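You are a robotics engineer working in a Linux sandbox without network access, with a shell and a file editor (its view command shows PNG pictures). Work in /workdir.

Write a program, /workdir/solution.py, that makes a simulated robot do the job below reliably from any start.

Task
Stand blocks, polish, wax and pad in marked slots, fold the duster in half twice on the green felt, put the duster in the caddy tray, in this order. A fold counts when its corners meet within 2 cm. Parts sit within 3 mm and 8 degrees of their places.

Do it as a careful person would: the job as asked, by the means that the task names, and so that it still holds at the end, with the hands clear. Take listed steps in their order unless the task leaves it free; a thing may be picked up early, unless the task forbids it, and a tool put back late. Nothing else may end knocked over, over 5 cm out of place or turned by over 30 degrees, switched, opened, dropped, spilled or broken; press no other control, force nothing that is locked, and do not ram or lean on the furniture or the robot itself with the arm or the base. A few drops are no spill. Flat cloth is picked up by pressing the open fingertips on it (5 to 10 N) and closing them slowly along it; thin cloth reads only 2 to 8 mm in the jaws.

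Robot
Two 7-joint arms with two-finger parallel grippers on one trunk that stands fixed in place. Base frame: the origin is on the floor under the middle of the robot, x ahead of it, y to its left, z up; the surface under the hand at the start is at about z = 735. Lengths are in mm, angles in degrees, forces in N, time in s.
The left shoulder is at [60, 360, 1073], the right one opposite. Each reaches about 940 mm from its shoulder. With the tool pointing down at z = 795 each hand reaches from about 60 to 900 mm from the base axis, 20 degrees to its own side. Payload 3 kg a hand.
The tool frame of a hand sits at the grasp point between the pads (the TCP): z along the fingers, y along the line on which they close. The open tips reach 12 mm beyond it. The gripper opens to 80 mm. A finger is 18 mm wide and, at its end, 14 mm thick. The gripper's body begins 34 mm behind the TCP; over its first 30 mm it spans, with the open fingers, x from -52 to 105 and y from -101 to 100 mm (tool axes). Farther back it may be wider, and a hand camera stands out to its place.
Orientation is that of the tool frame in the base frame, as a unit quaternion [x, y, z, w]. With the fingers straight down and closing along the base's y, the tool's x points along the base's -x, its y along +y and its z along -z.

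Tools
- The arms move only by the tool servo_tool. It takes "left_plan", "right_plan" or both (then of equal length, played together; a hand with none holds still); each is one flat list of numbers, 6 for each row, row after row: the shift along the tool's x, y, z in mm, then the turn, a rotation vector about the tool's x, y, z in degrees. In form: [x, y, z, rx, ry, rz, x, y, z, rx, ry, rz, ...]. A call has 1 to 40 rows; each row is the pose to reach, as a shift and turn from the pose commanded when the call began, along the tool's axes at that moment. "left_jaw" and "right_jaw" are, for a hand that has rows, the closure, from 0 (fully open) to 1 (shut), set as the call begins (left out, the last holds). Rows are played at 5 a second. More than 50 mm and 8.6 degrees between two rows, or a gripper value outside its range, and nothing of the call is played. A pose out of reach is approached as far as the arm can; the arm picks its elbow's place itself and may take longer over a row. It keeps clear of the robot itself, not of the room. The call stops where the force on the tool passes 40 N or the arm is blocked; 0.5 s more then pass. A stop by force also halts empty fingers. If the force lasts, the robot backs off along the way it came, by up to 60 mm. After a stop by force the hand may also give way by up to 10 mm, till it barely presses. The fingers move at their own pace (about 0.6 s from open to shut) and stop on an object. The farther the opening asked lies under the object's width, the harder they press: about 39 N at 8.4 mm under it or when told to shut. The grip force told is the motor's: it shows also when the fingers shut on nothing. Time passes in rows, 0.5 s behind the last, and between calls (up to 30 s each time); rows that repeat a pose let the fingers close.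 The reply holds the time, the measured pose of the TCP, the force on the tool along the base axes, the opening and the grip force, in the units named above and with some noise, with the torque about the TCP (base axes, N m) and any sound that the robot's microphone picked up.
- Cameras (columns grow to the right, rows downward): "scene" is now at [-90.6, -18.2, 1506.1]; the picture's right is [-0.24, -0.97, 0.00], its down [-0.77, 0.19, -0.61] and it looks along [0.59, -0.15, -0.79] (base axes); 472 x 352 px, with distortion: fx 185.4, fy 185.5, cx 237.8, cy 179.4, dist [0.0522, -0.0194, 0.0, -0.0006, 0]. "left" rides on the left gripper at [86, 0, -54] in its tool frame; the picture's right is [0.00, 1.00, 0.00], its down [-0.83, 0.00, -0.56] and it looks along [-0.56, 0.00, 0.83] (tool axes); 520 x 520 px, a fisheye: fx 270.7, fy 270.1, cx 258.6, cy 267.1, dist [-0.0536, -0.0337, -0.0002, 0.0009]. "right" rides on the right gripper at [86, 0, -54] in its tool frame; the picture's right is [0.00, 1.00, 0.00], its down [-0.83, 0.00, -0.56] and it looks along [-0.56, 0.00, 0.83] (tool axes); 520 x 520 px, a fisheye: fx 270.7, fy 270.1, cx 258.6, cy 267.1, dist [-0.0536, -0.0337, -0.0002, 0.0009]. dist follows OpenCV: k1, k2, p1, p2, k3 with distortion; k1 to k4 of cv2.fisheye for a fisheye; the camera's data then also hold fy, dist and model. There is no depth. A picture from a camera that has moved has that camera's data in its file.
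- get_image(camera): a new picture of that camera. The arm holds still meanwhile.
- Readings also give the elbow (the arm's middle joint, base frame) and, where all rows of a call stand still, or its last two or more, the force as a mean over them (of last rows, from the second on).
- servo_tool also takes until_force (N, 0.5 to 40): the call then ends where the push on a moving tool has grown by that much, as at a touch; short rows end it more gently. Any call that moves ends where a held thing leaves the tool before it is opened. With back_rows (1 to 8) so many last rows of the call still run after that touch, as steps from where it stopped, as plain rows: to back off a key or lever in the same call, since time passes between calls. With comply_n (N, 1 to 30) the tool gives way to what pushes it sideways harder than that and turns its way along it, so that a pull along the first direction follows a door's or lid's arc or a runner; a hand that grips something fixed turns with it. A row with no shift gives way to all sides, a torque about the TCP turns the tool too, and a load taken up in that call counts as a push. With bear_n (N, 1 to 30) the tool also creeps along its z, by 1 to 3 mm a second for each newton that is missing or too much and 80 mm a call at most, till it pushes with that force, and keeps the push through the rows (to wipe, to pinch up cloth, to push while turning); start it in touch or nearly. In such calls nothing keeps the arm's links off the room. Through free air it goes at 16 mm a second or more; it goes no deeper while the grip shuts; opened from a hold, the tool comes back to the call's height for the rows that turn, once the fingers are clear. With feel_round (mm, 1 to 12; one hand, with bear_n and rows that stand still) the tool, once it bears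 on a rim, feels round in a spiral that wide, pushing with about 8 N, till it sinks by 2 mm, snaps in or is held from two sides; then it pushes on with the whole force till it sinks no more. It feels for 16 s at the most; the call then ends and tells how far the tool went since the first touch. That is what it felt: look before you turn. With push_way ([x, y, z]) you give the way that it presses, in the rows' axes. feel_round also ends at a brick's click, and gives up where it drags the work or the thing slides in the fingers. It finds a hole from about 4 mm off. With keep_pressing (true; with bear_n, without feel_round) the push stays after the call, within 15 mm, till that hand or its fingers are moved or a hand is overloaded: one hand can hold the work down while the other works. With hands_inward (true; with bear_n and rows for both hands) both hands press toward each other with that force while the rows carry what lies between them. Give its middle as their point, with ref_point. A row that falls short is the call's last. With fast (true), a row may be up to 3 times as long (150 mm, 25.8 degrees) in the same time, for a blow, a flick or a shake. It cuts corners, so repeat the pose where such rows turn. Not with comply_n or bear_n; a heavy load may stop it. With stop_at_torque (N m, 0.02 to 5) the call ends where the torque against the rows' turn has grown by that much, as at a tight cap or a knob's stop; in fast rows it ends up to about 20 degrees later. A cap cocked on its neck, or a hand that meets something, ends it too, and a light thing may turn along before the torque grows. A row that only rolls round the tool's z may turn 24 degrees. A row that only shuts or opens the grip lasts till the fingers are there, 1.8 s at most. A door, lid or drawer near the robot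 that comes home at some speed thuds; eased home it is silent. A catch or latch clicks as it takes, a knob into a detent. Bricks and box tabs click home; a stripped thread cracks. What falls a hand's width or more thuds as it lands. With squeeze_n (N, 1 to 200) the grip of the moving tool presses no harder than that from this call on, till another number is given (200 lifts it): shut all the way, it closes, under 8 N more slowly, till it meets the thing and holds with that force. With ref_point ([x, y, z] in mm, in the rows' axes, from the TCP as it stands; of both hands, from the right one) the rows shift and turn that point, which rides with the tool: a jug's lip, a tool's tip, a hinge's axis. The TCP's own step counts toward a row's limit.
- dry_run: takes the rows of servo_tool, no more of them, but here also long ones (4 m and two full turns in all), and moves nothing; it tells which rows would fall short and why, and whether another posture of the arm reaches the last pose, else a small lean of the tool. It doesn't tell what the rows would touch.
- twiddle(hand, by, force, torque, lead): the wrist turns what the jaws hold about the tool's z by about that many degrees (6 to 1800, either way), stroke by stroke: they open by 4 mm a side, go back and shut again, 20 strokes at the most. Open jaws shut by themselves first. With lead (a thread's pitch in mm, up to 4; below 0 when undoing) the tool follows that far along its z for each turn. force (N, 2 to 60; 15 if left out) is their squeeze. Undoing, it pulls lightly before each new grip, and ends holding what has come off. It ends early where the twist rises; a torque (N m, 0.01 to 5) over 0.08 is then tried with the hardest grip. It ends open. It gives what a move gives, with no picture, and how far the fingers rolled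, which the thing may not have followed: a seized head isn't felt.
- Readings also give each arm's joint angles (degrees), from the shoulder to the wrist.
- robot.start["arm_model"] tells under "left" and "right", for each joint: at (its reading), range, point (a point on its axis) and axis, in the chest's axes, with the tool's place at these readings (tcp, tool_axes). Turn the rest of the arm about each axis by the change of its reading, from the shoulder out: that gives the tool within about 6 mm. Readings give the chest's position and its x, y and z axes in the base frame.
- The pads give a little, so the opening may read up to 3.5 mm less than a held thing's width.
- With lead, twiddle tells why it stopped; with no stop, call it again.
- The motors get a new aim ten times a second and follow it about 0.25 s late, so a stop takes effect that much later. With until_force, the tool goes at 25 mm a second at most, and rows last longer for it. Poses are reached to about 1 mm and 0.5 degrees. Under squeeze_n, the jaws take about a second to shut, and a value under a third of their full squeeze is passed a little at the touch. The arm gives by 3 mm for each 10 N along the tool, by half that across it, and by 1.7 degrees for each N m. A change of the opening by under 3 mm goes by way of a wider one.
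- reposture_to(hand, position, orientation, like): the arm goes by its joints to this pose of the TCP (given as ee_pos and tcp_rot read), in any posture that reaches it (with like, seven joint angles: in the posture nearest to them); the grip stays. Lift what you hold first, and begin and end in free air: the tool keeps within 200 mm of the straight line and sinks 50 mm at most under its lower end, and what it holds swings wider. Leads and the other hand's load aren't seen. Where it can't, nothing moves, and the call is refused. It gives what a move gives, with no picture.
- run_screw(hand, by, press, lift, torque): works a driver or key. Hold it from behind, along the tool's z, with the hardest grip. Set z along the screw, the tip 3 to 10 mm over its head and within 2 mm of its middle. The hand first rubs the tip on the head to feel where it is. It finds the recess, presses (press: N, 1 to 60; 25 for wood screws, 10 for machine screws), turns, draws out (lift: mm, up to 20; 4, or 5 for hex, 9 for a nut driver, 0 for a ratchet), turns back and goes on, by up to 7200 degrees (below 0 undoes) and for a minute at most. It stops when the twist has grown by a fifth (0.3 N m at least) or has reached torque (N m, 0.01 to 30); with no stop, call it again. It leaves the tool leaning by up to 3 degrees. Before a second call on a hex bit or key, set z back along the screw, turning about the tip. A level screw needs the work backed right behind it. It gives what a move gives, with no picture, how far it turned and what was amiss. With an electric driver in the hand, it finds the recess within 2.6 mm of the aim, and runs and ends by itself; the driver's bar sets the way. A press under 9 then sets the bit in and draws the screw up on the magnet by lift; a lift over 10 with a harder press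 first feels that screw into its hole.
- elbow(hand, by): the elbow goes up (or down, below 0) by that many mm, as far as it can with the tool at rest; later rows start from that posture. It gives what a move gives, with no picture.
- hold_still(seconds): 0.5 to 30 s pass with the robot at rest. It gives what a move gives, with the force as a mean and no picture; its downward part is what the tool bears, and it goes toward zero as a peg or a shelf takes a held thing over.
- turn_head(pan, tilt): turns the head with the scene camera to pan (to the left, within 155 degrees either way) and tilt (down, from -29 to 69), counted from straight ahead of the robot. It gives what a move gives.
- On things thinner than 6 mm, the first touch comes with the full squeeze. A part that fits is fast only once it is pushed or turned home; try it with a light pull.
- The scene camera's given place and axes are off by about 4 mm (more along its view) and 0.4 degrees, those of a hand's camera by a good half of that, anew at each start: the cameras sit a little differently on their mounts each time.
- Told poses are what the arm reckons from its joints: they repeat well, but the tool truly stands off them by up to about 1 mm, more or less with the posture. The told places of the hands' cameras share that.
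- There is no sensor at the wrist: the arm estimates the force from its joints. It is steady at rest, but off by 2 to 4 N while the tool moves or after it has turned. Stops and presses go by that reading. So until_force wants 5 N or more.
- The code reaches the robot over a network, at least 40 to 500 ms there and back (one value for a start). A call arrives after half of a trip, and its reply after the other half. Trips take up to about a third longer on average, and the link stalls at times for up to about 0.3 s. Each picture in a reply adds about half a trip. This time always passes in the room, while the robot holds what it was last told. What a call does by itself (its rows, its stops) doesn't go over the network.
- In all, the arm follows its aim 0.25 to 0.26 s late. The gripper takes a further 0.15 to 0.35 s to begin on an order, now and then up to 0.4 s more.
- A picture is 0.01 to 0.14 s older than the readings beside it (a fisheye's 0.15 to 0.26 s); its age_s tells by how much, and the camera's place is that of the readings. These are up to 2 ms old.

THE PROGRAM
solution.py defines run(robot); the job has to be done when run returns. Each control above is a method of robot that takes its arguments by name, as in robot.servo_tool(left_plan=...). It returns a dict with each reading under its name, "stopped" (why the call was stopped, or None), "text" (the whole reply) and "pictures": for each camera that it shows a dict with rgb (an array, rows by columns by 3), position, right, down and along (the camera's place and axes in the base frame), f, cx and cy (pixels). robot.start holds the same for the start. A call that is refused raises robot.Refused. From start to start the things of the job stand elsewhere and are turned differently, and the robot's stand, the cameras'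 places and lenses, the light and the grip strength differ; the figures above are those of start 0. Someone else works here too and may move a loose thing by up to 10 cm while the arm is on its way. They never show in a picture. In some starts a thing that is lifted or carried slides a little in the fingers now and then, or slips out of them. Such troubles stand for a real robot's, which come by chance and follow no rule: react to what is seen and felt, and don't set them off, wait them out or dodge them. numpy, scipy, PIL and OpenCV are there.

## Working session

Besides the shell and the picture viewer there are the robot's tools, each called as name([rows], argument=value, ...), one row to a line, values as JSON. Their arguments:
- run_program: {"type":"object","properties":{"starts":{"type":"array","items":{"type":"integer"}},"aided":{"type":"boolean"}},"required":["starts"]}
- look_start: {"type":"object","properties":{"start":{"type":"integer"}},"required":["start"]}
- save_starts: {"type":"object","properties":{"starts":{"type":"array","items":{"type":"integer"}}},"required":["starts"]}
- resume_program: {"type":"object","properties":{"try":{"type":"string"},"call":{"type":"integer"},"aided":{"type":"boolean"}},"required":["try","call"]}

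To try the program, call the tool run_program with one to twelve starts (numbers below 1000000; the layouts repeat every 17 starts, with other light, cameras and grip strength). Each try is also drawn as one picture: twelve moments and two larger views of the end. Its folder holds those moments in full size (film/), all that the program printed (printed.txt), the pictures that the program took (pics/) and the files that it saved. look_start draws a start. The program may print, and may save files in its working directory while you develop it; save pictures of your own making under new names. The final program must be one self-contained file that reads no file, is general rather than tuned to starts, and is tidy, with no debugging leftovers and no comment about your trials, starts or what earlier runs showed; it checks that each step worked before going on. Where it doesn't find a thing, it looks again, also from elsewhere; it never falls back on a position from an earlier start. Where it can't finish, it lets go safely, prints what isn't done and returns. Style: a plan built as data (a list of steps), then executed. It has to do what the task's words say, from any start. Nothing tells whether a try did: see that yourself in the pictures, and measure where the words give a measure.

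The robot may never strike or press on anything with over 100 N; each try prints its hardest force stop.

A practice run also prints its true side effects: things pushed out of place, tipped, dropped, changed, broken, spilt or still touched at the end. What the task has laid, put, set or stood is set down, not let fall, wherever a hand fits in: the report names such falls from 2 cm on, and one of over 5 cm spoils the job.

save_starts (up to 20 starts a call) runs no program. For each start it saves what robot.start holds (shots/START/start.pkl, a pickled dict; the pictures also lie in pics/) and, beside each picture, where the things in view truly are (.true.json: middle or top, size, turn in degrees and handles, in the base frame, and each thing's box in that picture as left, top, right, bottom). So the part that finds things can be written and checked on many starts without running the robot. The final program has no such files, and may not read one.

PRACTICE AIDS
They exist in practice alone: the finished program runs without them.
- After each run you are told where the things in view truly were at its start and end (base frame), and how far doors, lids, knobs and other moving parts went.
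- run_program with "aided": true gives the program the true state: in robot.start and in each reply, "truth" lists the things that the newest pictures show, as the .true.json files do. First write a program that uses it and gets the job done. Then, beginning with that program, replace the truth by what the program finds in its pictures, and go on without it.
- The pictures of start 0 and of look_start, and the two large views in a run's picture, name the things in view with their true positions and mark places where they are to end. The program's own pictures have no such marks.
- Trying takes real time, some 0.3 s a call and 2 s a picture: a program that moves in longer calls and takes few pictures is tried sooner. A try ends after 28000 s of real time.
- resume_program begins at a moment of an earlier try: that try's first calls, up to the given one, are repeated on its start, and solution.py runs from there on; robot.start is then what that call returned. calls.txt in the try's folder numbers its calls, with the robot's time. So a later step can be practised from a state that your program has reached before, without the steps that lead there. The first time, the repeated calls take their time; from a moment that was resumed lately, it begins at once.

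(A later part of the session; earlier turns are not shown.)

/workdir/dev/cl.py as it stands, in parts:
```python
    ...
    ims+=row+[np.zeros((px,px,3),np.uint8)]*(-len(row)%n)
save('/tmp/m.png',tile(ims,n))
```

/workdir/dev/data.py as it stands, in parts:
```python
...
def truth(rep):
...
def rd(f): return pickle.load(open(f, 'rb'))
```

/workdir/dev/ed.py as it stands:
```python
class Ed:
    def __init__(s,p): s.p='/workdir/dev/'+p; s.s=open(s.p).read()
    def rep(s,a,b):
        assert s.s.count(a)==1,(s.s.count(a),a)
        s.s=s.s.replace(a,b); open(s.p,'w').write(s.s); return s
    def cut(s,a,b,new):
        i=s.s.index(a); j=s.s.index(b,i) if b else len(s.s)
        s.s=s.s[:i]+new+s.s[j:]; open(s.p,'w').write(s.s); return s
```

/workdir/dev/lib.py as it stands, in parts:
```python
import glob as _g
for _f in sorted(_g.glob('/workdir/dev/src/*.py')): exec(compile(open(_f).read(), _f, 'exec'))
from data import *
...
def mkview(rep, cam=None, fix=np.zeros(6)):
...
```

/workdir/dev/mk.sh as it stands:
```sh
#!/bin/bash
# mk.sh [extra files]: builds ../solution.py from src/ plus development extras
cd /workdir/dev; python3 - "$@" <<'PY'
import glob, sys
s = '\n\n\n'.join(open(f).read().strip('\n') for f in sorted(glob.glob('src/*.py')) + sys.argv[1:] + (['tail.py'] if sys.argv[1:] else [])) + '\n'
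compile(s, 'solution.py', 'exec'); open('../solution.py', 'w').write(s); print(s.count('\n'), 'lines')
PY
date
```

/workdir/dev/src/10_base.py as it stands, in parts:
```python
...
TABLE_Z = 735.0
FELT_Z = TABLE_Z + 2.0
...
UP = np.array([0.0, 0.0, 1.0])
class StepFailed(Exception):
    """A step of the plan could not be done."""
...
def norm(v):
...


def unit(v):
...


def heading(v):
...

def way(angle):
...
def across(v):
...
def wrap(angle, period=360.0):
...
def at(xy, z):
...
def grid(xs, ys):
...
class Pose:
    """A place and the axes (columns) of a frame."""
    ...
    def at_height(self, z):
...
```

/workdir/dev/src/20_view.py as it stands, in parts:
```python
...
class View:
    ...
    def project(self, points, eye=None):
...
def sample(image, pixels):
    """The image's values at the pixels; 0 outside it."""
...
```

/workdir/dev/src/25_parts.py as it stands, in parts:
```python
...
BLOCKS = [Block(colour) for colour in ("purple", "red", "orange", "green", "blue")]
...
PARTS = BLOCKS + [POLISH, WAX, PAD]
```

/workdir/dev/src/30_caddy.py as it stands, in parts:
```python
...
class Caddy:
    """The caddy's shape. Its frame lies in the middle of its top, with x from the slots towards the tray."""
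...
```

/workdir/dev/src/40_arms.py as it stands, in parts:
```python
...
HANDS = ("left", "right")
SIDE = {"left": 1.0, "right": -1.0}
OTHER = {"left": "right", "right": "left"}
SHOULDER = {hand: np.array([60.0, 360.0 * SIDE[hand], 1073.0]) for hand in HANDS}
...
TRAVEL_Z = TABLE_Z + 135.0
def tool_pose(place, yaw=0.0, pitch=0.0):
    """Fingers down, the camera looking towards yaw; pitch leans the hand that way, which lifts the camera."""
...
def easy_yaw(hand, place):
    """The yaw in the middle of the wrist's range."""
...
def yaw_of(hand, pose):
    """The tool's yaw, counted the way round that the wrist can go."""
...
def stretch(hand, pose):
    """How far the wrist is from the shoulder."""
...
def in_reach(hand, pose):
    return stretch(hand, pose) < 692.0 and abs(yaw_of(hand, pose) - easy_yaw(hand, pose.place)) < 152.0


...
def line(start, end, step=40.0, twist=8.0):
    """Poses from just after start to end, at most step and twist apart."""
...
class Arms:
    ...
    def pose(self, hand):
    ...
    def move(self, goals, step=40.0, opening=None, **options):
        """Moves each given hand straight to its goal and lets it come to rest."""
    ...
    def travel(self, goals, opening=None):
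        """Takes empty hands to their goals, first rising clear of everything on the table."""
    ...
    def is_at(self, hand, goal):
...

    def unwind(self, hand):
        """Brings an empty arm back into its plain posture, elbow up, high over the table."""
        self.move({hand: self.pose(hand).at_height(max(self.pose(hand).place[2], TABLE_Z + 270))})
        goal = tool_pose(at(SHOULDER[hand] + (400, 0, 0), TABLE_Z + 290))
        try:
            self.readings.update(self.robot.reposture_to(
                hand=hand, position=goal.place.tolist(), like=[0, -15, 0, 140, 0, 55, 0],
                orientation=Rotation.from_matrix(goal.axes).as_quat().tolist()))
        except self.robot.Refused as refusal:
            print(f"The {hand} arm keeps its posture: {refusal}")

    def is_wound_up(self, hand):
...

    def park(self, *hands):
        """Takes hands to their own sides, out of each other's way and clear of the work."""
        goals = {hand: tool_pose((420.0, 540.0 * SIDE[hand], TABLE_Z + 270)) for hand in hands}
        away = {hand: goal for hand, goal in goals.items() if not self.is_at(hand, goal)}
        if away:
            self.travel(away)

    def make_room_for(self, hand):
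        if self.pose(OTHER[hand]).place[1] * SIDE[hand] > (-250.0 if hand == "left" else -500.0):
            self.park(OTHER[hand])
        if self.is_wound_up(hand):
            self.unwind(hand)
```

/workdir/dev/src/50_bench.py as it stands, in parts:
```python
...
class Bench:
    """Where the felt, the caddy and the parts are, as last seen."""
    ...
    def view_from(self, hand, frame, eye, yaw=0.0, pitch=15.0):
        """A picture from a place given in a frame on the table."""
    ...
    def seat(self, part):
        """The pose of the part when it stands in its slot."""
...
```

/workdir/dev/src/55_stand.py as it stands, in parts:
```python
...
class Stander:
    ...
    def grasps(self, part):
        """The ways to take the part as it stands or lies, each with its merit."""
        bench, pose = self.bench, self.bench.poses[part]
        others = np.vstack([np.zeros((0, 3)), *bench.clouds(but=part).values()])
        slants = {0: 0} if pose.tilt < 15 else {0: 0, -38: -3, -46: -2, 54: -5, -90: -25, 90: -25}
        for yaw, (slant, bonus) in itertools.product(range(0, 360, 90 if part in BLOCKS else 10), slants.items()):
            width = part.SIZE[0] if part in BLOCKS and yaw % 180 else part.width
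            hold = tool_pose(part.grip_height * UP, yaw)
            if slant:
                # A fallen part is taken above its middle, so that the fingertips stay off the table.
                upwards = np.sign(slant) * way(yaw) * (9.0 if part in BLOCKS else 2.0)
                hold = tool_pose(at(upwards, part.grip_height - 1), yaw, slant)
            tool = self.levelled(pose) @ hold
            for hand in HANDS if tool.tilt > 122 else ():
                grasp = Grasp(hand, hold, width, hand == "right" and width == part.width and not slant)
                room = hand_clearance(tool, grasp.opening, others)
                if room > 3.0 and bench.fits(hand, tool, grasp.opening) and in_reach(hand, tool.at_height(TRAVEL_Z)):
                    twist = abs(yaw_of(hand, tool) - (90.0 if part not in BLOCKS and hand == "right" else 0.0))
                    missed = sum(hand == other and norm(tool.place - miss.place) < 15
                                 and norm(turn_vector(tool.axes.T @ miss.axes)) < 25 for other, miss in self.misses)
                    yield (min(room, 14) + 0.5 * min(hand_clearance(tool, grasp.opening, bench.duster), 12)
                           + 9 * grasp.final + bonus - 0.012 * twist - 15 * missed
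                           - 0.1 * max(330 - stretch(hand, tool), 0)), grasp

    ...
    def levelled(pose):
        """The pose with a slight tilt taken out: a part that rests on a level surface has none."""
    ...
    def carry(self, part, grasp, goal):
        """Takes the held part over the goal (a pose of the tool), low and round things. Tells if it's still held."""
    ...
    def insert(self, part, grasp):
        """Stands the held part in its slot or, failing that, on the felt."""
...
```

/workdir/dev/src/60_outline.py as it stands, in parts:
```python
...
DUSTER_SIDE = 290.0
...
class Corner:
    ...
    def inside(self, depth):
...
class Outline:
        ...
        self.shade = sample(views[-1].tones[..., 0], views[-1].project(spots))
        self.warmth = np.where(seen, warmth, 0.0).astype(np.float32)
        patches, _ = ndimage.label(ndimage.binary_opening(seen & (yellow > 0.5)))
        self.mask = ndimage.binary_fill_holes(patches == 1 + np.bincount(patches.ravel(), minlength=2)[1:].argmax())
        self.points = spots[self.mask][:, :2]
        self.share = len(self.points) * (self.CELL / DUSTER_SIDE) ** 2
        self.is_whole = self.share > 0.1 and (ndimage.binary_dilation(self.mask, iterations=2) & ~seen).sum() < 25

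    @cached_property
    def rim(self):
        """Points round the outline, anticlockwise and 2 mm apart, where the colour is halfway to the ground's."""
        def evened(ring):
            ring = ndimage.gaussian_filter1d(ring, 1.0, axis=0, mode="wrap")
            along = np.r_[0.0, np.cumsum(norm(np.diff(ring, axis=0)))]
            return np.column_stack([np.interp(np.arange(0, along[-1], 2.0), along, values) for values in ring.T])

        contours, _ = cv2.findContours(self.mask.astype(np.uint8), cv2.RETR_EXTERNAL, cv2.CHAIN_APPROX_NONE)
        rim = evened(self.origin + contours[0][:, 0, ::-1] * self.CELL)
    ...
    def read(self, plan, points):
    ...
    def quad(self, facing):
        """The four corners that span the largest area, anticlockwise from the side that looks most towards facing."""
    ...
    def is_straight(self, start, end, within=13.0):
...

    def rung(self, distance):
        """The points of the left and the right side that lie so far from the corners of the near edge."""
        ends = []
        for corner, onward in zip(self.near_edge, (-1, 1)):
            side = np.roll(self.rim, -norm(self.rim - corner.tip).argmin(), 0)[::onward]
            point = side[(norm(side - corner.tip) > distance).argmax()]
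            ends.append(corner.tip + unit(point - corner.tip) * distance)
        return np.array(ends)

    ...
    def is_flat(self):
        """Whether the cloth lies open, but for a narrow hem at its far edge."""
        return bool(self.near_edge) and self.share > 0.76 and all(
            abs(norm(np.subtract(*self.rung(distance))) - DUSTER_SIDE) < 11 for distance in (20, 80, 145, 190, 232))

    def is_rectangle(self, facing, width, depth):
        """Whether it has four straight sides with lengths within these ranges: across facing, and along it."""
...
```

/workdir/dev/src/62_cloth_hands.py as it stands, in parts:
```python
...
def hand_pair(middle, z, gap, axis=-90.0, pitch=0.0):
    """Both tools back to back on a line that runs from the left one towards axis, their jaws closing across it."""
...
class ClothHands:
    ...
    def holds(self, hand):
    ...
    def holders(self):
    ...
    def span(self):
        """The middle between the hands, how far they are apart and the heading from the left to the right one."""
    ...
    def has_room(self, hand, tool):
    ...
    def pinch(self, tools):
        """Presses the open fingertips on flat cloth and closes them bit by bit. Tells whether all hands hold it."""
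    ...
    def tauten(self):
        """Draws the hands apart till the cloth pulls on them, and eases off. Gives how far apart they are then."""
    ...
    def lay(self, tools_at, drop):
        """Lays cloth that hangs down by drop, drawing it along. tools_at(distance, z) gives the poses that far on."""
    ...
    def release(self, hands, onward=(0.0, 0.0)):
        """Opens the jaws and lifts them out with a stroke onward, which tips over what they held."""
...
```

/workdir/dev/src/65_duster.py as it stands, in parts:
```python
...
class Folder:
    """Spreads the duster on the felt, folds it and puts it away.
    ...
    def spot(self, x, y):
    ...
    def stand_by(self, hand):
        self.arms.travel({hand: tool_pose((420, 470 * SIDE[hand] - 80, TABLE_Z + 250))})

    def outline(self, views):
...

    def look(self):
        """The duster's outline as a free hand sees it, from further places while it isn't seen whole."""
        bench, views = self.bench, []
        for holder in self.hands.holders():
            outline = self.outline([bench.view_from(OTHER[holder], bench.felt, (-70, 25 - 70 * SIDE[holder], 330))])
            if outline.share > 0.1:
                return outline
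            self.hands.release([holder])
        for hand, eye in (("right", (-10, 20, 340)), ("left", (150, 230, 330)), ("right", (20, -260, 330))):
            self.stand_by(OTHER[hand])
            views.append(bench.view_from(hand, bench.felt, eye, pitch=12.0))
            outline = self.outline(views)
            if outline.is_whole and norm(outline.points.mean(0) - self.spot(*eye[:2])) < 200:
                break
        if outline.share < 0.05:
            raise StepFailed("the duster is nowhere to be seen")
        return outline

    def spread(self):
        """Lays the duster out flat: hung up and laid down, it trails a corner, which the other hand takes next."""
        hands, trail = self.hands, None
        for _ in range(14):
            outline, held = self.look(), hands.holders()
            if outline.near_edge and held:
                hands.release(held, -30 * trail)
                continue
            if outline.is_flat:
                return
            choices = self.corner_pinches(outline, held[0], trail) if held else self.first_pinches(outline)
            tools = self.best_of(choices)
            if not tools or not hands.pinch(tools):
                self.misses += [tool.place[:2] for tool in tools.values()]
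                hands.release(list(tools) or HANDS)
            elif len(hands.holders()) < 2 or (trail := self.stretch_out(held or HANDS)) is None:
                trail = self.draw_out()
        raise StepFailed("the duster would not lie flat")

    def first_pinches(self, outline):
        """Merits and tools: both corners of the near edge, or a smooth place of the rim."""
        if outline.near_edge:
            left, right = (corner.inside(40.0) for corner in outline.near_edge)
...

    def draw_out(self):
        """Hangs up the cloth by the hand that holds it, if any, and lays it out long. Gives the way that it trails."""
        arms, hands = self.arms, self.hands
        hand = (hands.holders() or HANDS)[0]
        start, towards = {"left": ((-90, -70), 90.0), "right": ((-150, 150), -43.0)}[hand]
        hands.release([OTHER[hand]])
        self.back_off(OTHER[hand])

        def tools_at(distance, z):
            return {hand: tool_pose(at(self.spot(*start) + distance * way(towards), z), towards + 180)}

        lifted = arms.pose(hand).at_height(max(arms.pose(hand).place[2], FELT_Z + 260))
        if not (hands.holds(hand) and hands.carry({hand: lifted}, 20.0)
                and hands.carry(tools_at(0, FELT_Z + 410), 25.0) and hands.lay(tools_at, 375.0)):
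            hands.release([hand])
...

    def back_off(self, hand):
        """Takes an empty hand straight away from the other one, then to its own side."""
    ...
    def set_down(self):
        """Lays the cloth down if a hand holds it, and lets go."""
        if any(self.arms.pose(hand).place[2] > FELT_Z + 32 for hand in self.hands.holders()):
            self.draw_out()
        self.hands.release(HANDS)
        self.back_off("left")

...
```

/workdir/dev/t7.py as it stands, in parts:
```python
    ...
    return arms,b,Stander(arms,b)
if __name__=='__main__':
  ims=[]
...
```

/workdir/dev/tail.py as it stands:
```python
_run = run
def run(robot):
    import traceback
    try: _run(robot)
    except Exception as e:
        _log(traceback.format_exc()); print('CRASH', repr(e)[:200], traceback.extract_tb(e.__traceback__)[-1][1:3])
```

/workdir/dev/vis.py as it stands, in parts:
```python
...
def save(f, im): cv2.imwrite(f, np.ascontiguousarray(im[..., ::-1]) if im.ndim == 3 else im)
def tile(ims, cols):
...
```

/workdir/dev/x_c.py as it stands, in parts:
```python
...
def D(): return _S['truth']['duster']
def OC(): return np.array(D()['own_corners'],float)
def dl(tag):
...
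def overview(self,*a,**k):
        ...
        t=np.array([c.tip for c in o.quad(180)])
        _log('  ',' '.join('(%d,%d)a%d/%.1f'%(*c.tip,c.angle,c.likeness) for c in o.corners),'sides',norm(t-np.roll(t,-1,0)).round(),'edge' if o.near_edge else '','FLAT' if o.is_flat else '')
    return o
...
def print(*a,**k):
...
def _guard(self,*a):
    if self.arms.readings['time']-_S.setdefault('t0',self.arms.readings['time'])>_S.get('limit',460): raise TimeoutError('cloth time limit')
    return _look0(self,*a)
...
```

```bash
cd /workdir/dev
python3 - <<'E'
from ed import Ed
e=Ed('src/40_arms.py')
e.rep("return stretch(hand, pose) < 692.0 and abs(yaw_of(hand, pose) - easy_yaw(hand, pose.place)) < 152.0",
      "return 210 < stretch(hand, pose) < 692 and abs(yaw_of(hand, pose) - easy_yaw(hand, pose.place)) < 152")
e.cut("    def unwind(self, hand):","    def park(",'''    def unwind(self, hand, goal=None):
        """Brings an empty arm back into its plain posture, elbow up, high over the table."""
        if self.pose(hand).place[2] < TABLE_Z + 240:
            self.move({hand: self.pose(hand).at_height(TABLE_Z + 270)})
        goal = goal or tool_pose(at(SHOULDER[hand] + (400, 0, 0), TABLE_Z + 290))
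        try:
            self.readings.update(self.robot.reposture_to(
                hand=hand, position=goal.place.tolist(), like=[0, -15, 0, 140, 0, 55, 0],
                orientation=Rotation.from_matrix(goal.axes).as_quat().tolist()))
        except self.robot.Refused as refusal:
            print(f"The {hand} arm keeps its posture: {refusal}")

    def ease(self, hand, goal=None):
        """Unwinds an empty arm if its upper arm has rolled far."""
        if abs(self.readings[f"{hand}_joint angles"][2]) > 48.0:
            self.unwind(hand, goal)

''')
e.rep('''        if self.is_wound_up(hand):
            self.unwind(hand)
''','''        self.ease(hand)
''')
e=Ed('src/55_stand.py')
e.cut("        slants = {0: 0} if","            tool = self.levelled(pose) @ hold",'''        # Over a slot close to the shoulder the hand has to lean away from the robot.
        lean = 12 if stretch("right", tool_pose(at(bench.seat(part).place, TRAVEL_Z))) < 235 else 0
        slants = {0: 0, lean: 0} | ({} if pose.tilt < 15 else {-38: -3, -46: -2, 54: -5, -90: -25, 90: -25})
        for yaw, (slant, bonus) in itertools.product(range(0, 360, 90 if part in BLOCKS else 10), slants.items()):
            width = part.SIZE[0] if part in BLOCKS and yaw % 180 else part.width
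            hold = tool_pose(part.grip_height * UP, yaw, slant)
            if abs(slant) > lean:
                # A fallen part is taken above its middle, so that the fingertips stay off the table.
                upwards = np.sign(slant) * way(yaw) * (9.0 if part in BLOCKS else 2.0)
                hold = tool_pose(at(upwards, part.grip_height - 1), yaw, slant)
''')
e.rep('width == part.width and not slant)','width == part.width and slant == lean)')

e=Ed('src/60_outline.py')
e.cut("    @cached_property\n    def near_edge","    def rung(",'''    def near_sides(self):
        """The left and the right corner of each straight side that faces the robot and may be an edge of the cloth."""
        shortest = np.interp(self.share, (0.33, 0.36, 0.55, 0.65), (400, 205, 205, 170))
        return [(left, right) for left, right in itertools.permutations(self.corners, 2)
                if shortest < norm(right.tip - left.tip) < 315 and abs(wrap(heading(right.tip - left.tip) + 90)) < 65
                and self.is_straight(left.tip, right.tip, 24.0)
                and self.depth([(left.tip + right.tip) / 2 + 70 * across(unit(right.tip - left.tip))])[0] > 10]

    @cached_property
    def near_edge(self):
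        return self.quad(180)[:2]

''')
e.cut("        return bool(self.near_edge) and","    def is_rectangle",'''        left, right = self.near_edge
        widths = [norm(np.subtract(*self.rung(distance))) for distance in (20, 80, 145, 190, 232)]
        return (self.share > 0.76 and min(left.likeness, right.likeness) > 0.6 and self.is_straight(left.tip, right.tip)
                and all(abs(width - DUSTER_SIDE) < 11 for width in widths))

''')

e=Ed('src/65_duster.py')
e.rep('''        self.arms.travel({hand: tool_pose((420, 470 * SIDE[hand] - 80, TABLE_Z + 250))})
''','''        goal = tool_pose((420, 470 * SIDE[hand] - 80, TABLE_Z + 250))
        if not self.arms.is_at(hand, goal):
            self.arms.travel({hand: goal})
            self.arms.ease(hand, goal)
''')
e.cut("    def look(self):","    def draw_out(self):",'''    def look(self):
        """The duster's outline, seen from further places while it isn't seen whole."""
        bench, views = self.bench, []
        for hand, eye in (("right", (-10, 20, 340)), ("left", (90, 230, 320)), ("right", (20, -260, 330))):
            self.stand_by(OTHER[hand])
            self.arms.ease(hand)
            views.append(bench.view_from(hand, bench.felt, eye, pitch=12.0))
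            outline = self.outline(views)
            if outline.is_whole and norm(outline.points.mean(0) - self.spot(*eye[:2])) < 220:
                break
        if outline.share < 0.05:
            raise StepFailed("the duster is nowhere to be seen")
        return outline

    def spread(self):
        """Lays the duster out by the corners of an edge till it lies flat. Where none shows, it is hung out first."""
        passes = 0
        for _ in range(18):
            outline = self.look()
            if outline.is_flat:
                return
            tools = self.best_of(self.edge_pinches(outline)) if passes < 3 else {}
            passes = passes + 1 if tools else 0
            if not tools:
                self.hang_out(outline)
            elif self.take(tools):
                self.stretch_out()
        raise StepFailed("the duster would not lie flat")

    def hang_out(self, outline):
        """Hung up by its rim and laid down, the cloth trails a corner. Stretched by that, it trails an edge."""
        bench, tools = self.bench, self.best_of(self.rim_pinches(outline))
        for hand in tools:
            self.stand_by(OTHER[hand])
        if not self.take(tools):
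            return
        trail = self.draw_out()
        for holder in self.hands.holders():
            outline = self.outline([bench.view_from(OTHER[holder], bench.felt, (-70, 25 - 70 * SIDE[holder], 330))])
            if outline.share > 0.1 and self.take(self.best_of(self.corner_pinches(outline, holder, trail))):
                self.stretch_out(-25.0 * SIDE[holder])
            else:
                self.set_down()

    def edge_pinches(self, outline):
        """Merits and tools for both hands: the ends of a near side, as far out as both fingers find cloth."""
        for corners in outline.near_sides():
            left, right = (corner.tip for corner in corners)
            length, along, places = norm(right - left), unit(right - left), []
            for tip, onward in ((left, along), (right, -along)):
                spots = tip + grid(np.arange(28, 90, 4), np.arange(4, 54, 4)).reshape(-1, 2) @ [onward, across(along)]
                outer, inner = (outline.depth(spots + side * across(along)) for side in (-24, 24))
                cost = (spots - tip) @ onward + 4 * abs(outer - 5) + 4 * np.maximum(5 - inner, 0) + 20 * self.missed(spots)
                places.append(spots[cost.argmin()])
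            merit = sum(corner.likeness for corner in corners) - abs(length - DUSTER_SIDE) / 40 - 2 * along[1]
            yield merit, hand_pair(sum(places) / 2, 0.0, norm(places[1] - places[0]), heading(places[1] - places[0]))

    def rim_pinches(self, outline):
        """Merits and tools for one hand: smooth places of the rim."""
        rim = outline.rim
        for point, along in zip(rim[::4], unit(np.roll(rim, -14, 0) - np.roll(rim, 14, 0))[::4]):
            tool = tool_pose(at(point + 19 * across(along), 0.0), wrap(heading(along) + 90, 180))
            patch = tool(at(grid(np.arange(-15, 16, 5), np.arange(-35, 36, 5)), 0.0))
            merit = (min(outline.depth(patch[3]).min(), 10) / 10 - 4 * outline.read(outline.creases, patch).mean()
                     - point[0] / 150 - self.missed(tool.place[:2]))
            yield from ((merit, {"left": tool}), (merit - 0.5, {"right": tool}))

    def corner_pinches(self, outline, holder, trail):
        """Merits and tools for the free hand: corners that trail, about a side's length from the holder or more."""
        for corner, depth in itertools.product(outline.corners, (40.0, 52.0, 30.0)):
            place = corner.inside(depth)
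            to_holder = self.arms.pose(holder).place[:2] - place
            if norm(to_holder) > 165:
                merit = corner.likeness + (corner.tip @ trail - 0.4 * abs(norm(to_holder) - 230) - abs(depth - 40)) / 40
                yield merit - self.missed(place), {OTHER[holder]: tool_pose(at(place, 0.0), heading(to_holder))}

    def missed(self, places):
        """How often a pinch has missed at about these places."""
        return sum(norm(places - miss) < 9.0 for miss in self.misses)

    def best_of(self, choices):
        """The tools of the highest merit that have room."""
        return next((tools for _, tools in sorted(choices, key=lambda choice: -choice[0])
                     if all(self.hands.has_room(hand, tool) for hand, tool in tools.items())), {})

    def take(self, tools):
        """Pinches up the cloth. Tells whether that worked; if not, the hands are lifted off."""
        if not tools or self.hands.pinch(tools):
            return bool(tools)
        self.misses += [tool.place[:2] for hand, tool in tools.items() if not self.hands.holds(hand)]
        self.hands.release(list(tools))
        return False

    def stretch_out(self, slant=0.0):
        """Lays the cloth down taut between both hands; aslant, if they hold it across rather than by an edge."""
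        hands = self.hands
        middle, gap, axis = hands.span()
        if (hands.carry(hand_pair(middle, FELT_Z + 150, gap, axis))
                and hands.carry(hand_pair(self.spot(-150, 25), FELT_Z + 310, gap), 20.0)):
            gap = hands.tauten()
            end, drop, towards = ((self.spot(155, 25), 270.0, 0.0) if gap < 0.9 * DUSTER_SIDE else
                                  (self.spot(125, 32), 240.0, slant))
            if hands.lay(lambda far, z: hand_pair(end + (far - drop - 35) * way(towards), z, gap, towards - 90), drop):
                hands.release(HANDS, 30 * way(towards))
                return
        self.set_down()

''')
e.rep('''        hand = (hands.holders() or HANDS)[0]
''','''        hand = hands.holders()[0]
''')
e.rep('''        hands.release([OTHER[hand]])
        self.back_off(OTHER[hand])

        def tools_at''','''
        def tools_at''')
e.rep('''        if not (hands.holds(hand) and hands.carry({hand: lifted}, 20.0)
                and hands.carry(tools_at(0, FELT_Z + 410), 25.0) and hands.lay(tools_at, 375.0)):''','''        if not (hands.carry({hand: lifted}, 20.0) and hands.carry(tools_at(0, FELT_Z + 410), 25.0)
                and hands.lay(tools_at, 375.0)):''')
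e.rep('"""Hangs up the cloth by the hand that holds it, if any, and lays it out long. Gives the way that it trails."""','"""Hangs up the cloth by the hand that holds it and lays it out long. Gives the way that it trails."""')
e.rep('''        if any(self.arms.pose(hand).place[2] > FELT_Z + 32 for hand in self.hands.holders()):
            self.draw_out()
''','''        for hand in self.hands.holders()[:1]:
            if self.arms.pose(hand).place[2] > FELT_Z + 32:
                self.hands.release([OTHER[hand]])
                self.back_off(OTHER[hand])
                self.draw_out()
''')
e=Ed('x_c.py')
e.rep("'edge' if o.near_edge else ''","[(a.tip.astype(int),b.tip.astype(int)) for a,b in o.near_sides()]")
e.rep("_S.get('limit',460)","_S.get('limit',520)")
E
cat > t9.py <<'E'
import sys,glob; sys.path.insert(0,'/workdir/dev')
from lib import *
FELTS={4:(464,-106),10:(464,-106),11:(464,-56),15:(464,-56),12:(464,-156),2:(564,-106),8:(564,-156),16:(564,-56),0:(514,-156),3:(514,-156),1:(514,-106),14:(514,-106)}
def folder(start):
    felt=FELTS.get(start%17,(514,-56)); b=Bench(None)
    b.felt=Pose(at(felt,FELT_Z),np.eye(3)); b.caddy=Pose(at(np.add(felt,(28,-330)),Caddy.TOP_Z),np.eye(3))
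    b.slots=dict(zip([p.name for p in PARTS],Caddy.SLOTS+[h for h,_ in Caddy.HOLES])); b.poses={p:b.seat(p) for p in PARTS}
    return Folder(None,b)
def load(spec):
    run,s,n=spec.split(':'); f=glob.glob('/workdir/runs/%s_start%s/p%03d_*'%(run,s,int(n)))[0]; r=rd(f); v=mkview(r); F=folder(int(s)); return r,v,F,F.outline([v])
def plan_pic(v,c,px,half):
    g=np.linspace(half,-half,px); im=sample(v.rgb,v.project(at(c+grid(g,g),FELT_Z+2))).copy()
    return im,lambda k:tuple(map(int,((half-(np.array(k)[:2]-c))/(2*half)*(px-1))[::-1].round()))
if __name__=='__main__':
    ims=[]; px=int(sys.argv[1])
    for spec in sys.argv[3:]:
        r,v,F,o=load(spec); im,q=plan_pic(v,o.points.mean(0),px,215)
        for c in o.corners: cv2.circle(im,q(c.tip),3,(0,0,255),1)
        for i,k in enumerate(truth(r)['duster']['own_corners'] if r.get('truth') else []): cv2.putText(im,str(i),q(k),0,.4,(255,0,0)); cv2.circle(im,q(k),2,(255,0,0),-1)
        t=F.best_of(F.edge_pinches(o)) or F.best_of(F.rim_pinches(o))
        for h,T in t.items(): cv2.line(im,q(T((0,-24,0))),q(T((0,24,0))),(255,0,255) if h=='left' else (0,255,255),2)
        cv2.putText(im,spec[4:]+' %.2f'%o.share+(' FLAT' if o.is_flat else ''),(2,11),0,.42,(255,255,255)); ims.append(im)
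    save('/tmp/m.png',tile(ims,int(sys.argv[2])))
E
python3 t9.py 200 6 055:0:187 055:0:369 055:5:308 055:5:330 055:5:395 055:5:419 055:9:274 055:9:298 055:9:321 055:12:438 055:12:462 055:16:390; ./mk.sh dbg.py x_c.py
```

```text
2106 lines
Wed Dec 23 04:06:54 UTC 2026
```

View /tmp/m.png

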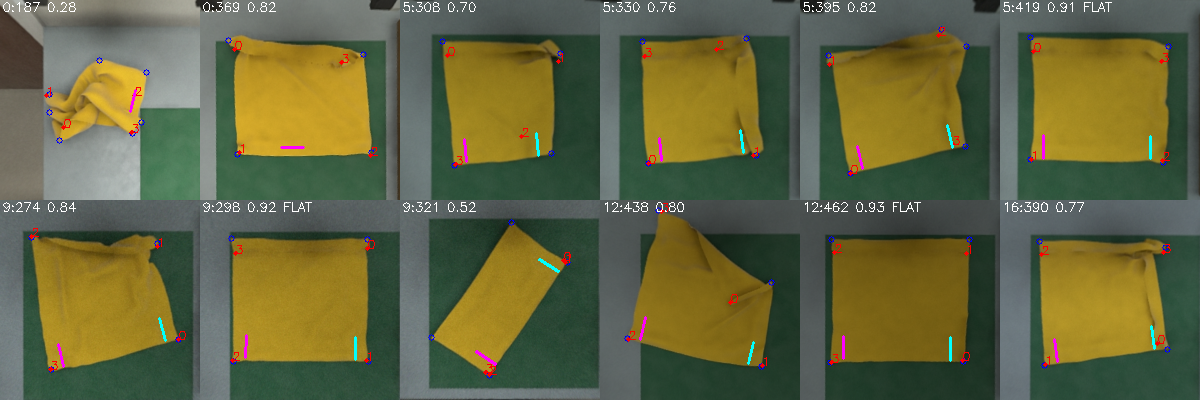

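```bash
cd /workdir/dev; python3 - <<'E'
from ed import Ed
e=Ed('src/65_duster.py')
e.cut("    def edge_pinches(self, outline):","    def rim_pinches",'''    def edge_pinches(self, outline):
        """Merits and tools for both hands: the ends of a near side."""
        for corners in outline.near_sides():
            side = corners[1].tip - corners[0].tip
            left, right = (self.end_pinch(outline, hand, corner.tip, unit(side)) for hand, corner in zip(HANDS, corners))
            merit = sum(corner.likeness for corner in corners) - abs(norm(side) - DUSTER_SIDE) / 40 - 2 * unit(side)[1]
            if left and right:
                yield merit, left | right

    def end_pinch(self, outline, hand, tip, along):
        """The hand's tool at its end of a side, as far out as it has room and both fingers find cloth."""
        inset = grid(np.arange(28, 82, 4), np.arange(4, 54, 4)).reshape(-1, 2)
        spots = tip + inset @ [along * SIDE[hand], across(along)]
        outer, inner = (outline.depth(spots + side * across(along)) for side in (-24, 24))
        costs = inset[:, 0] + 4 * abs(outer - 5) + 4 * np.maximum(5 - inner, 0) + 20 * self.missed(spots)
        return self.best_of((-cost, {hand: hand_pair(spot, 0.0, 0.0, heading(along))[hand]})
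                            for spot, cost in zip(spots, costs) if cost < 110)

''')
e.rep("            if left and right:\n","            if left and right and norm(left[\"left\"].place - right[\"right\"].place) > 135:\n")
E
python3 t9.py 200 6 055:0:369; ./mk.sh dbg.py x_c.py
```

```text
2111 lines
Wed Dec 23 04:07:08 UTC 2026
```

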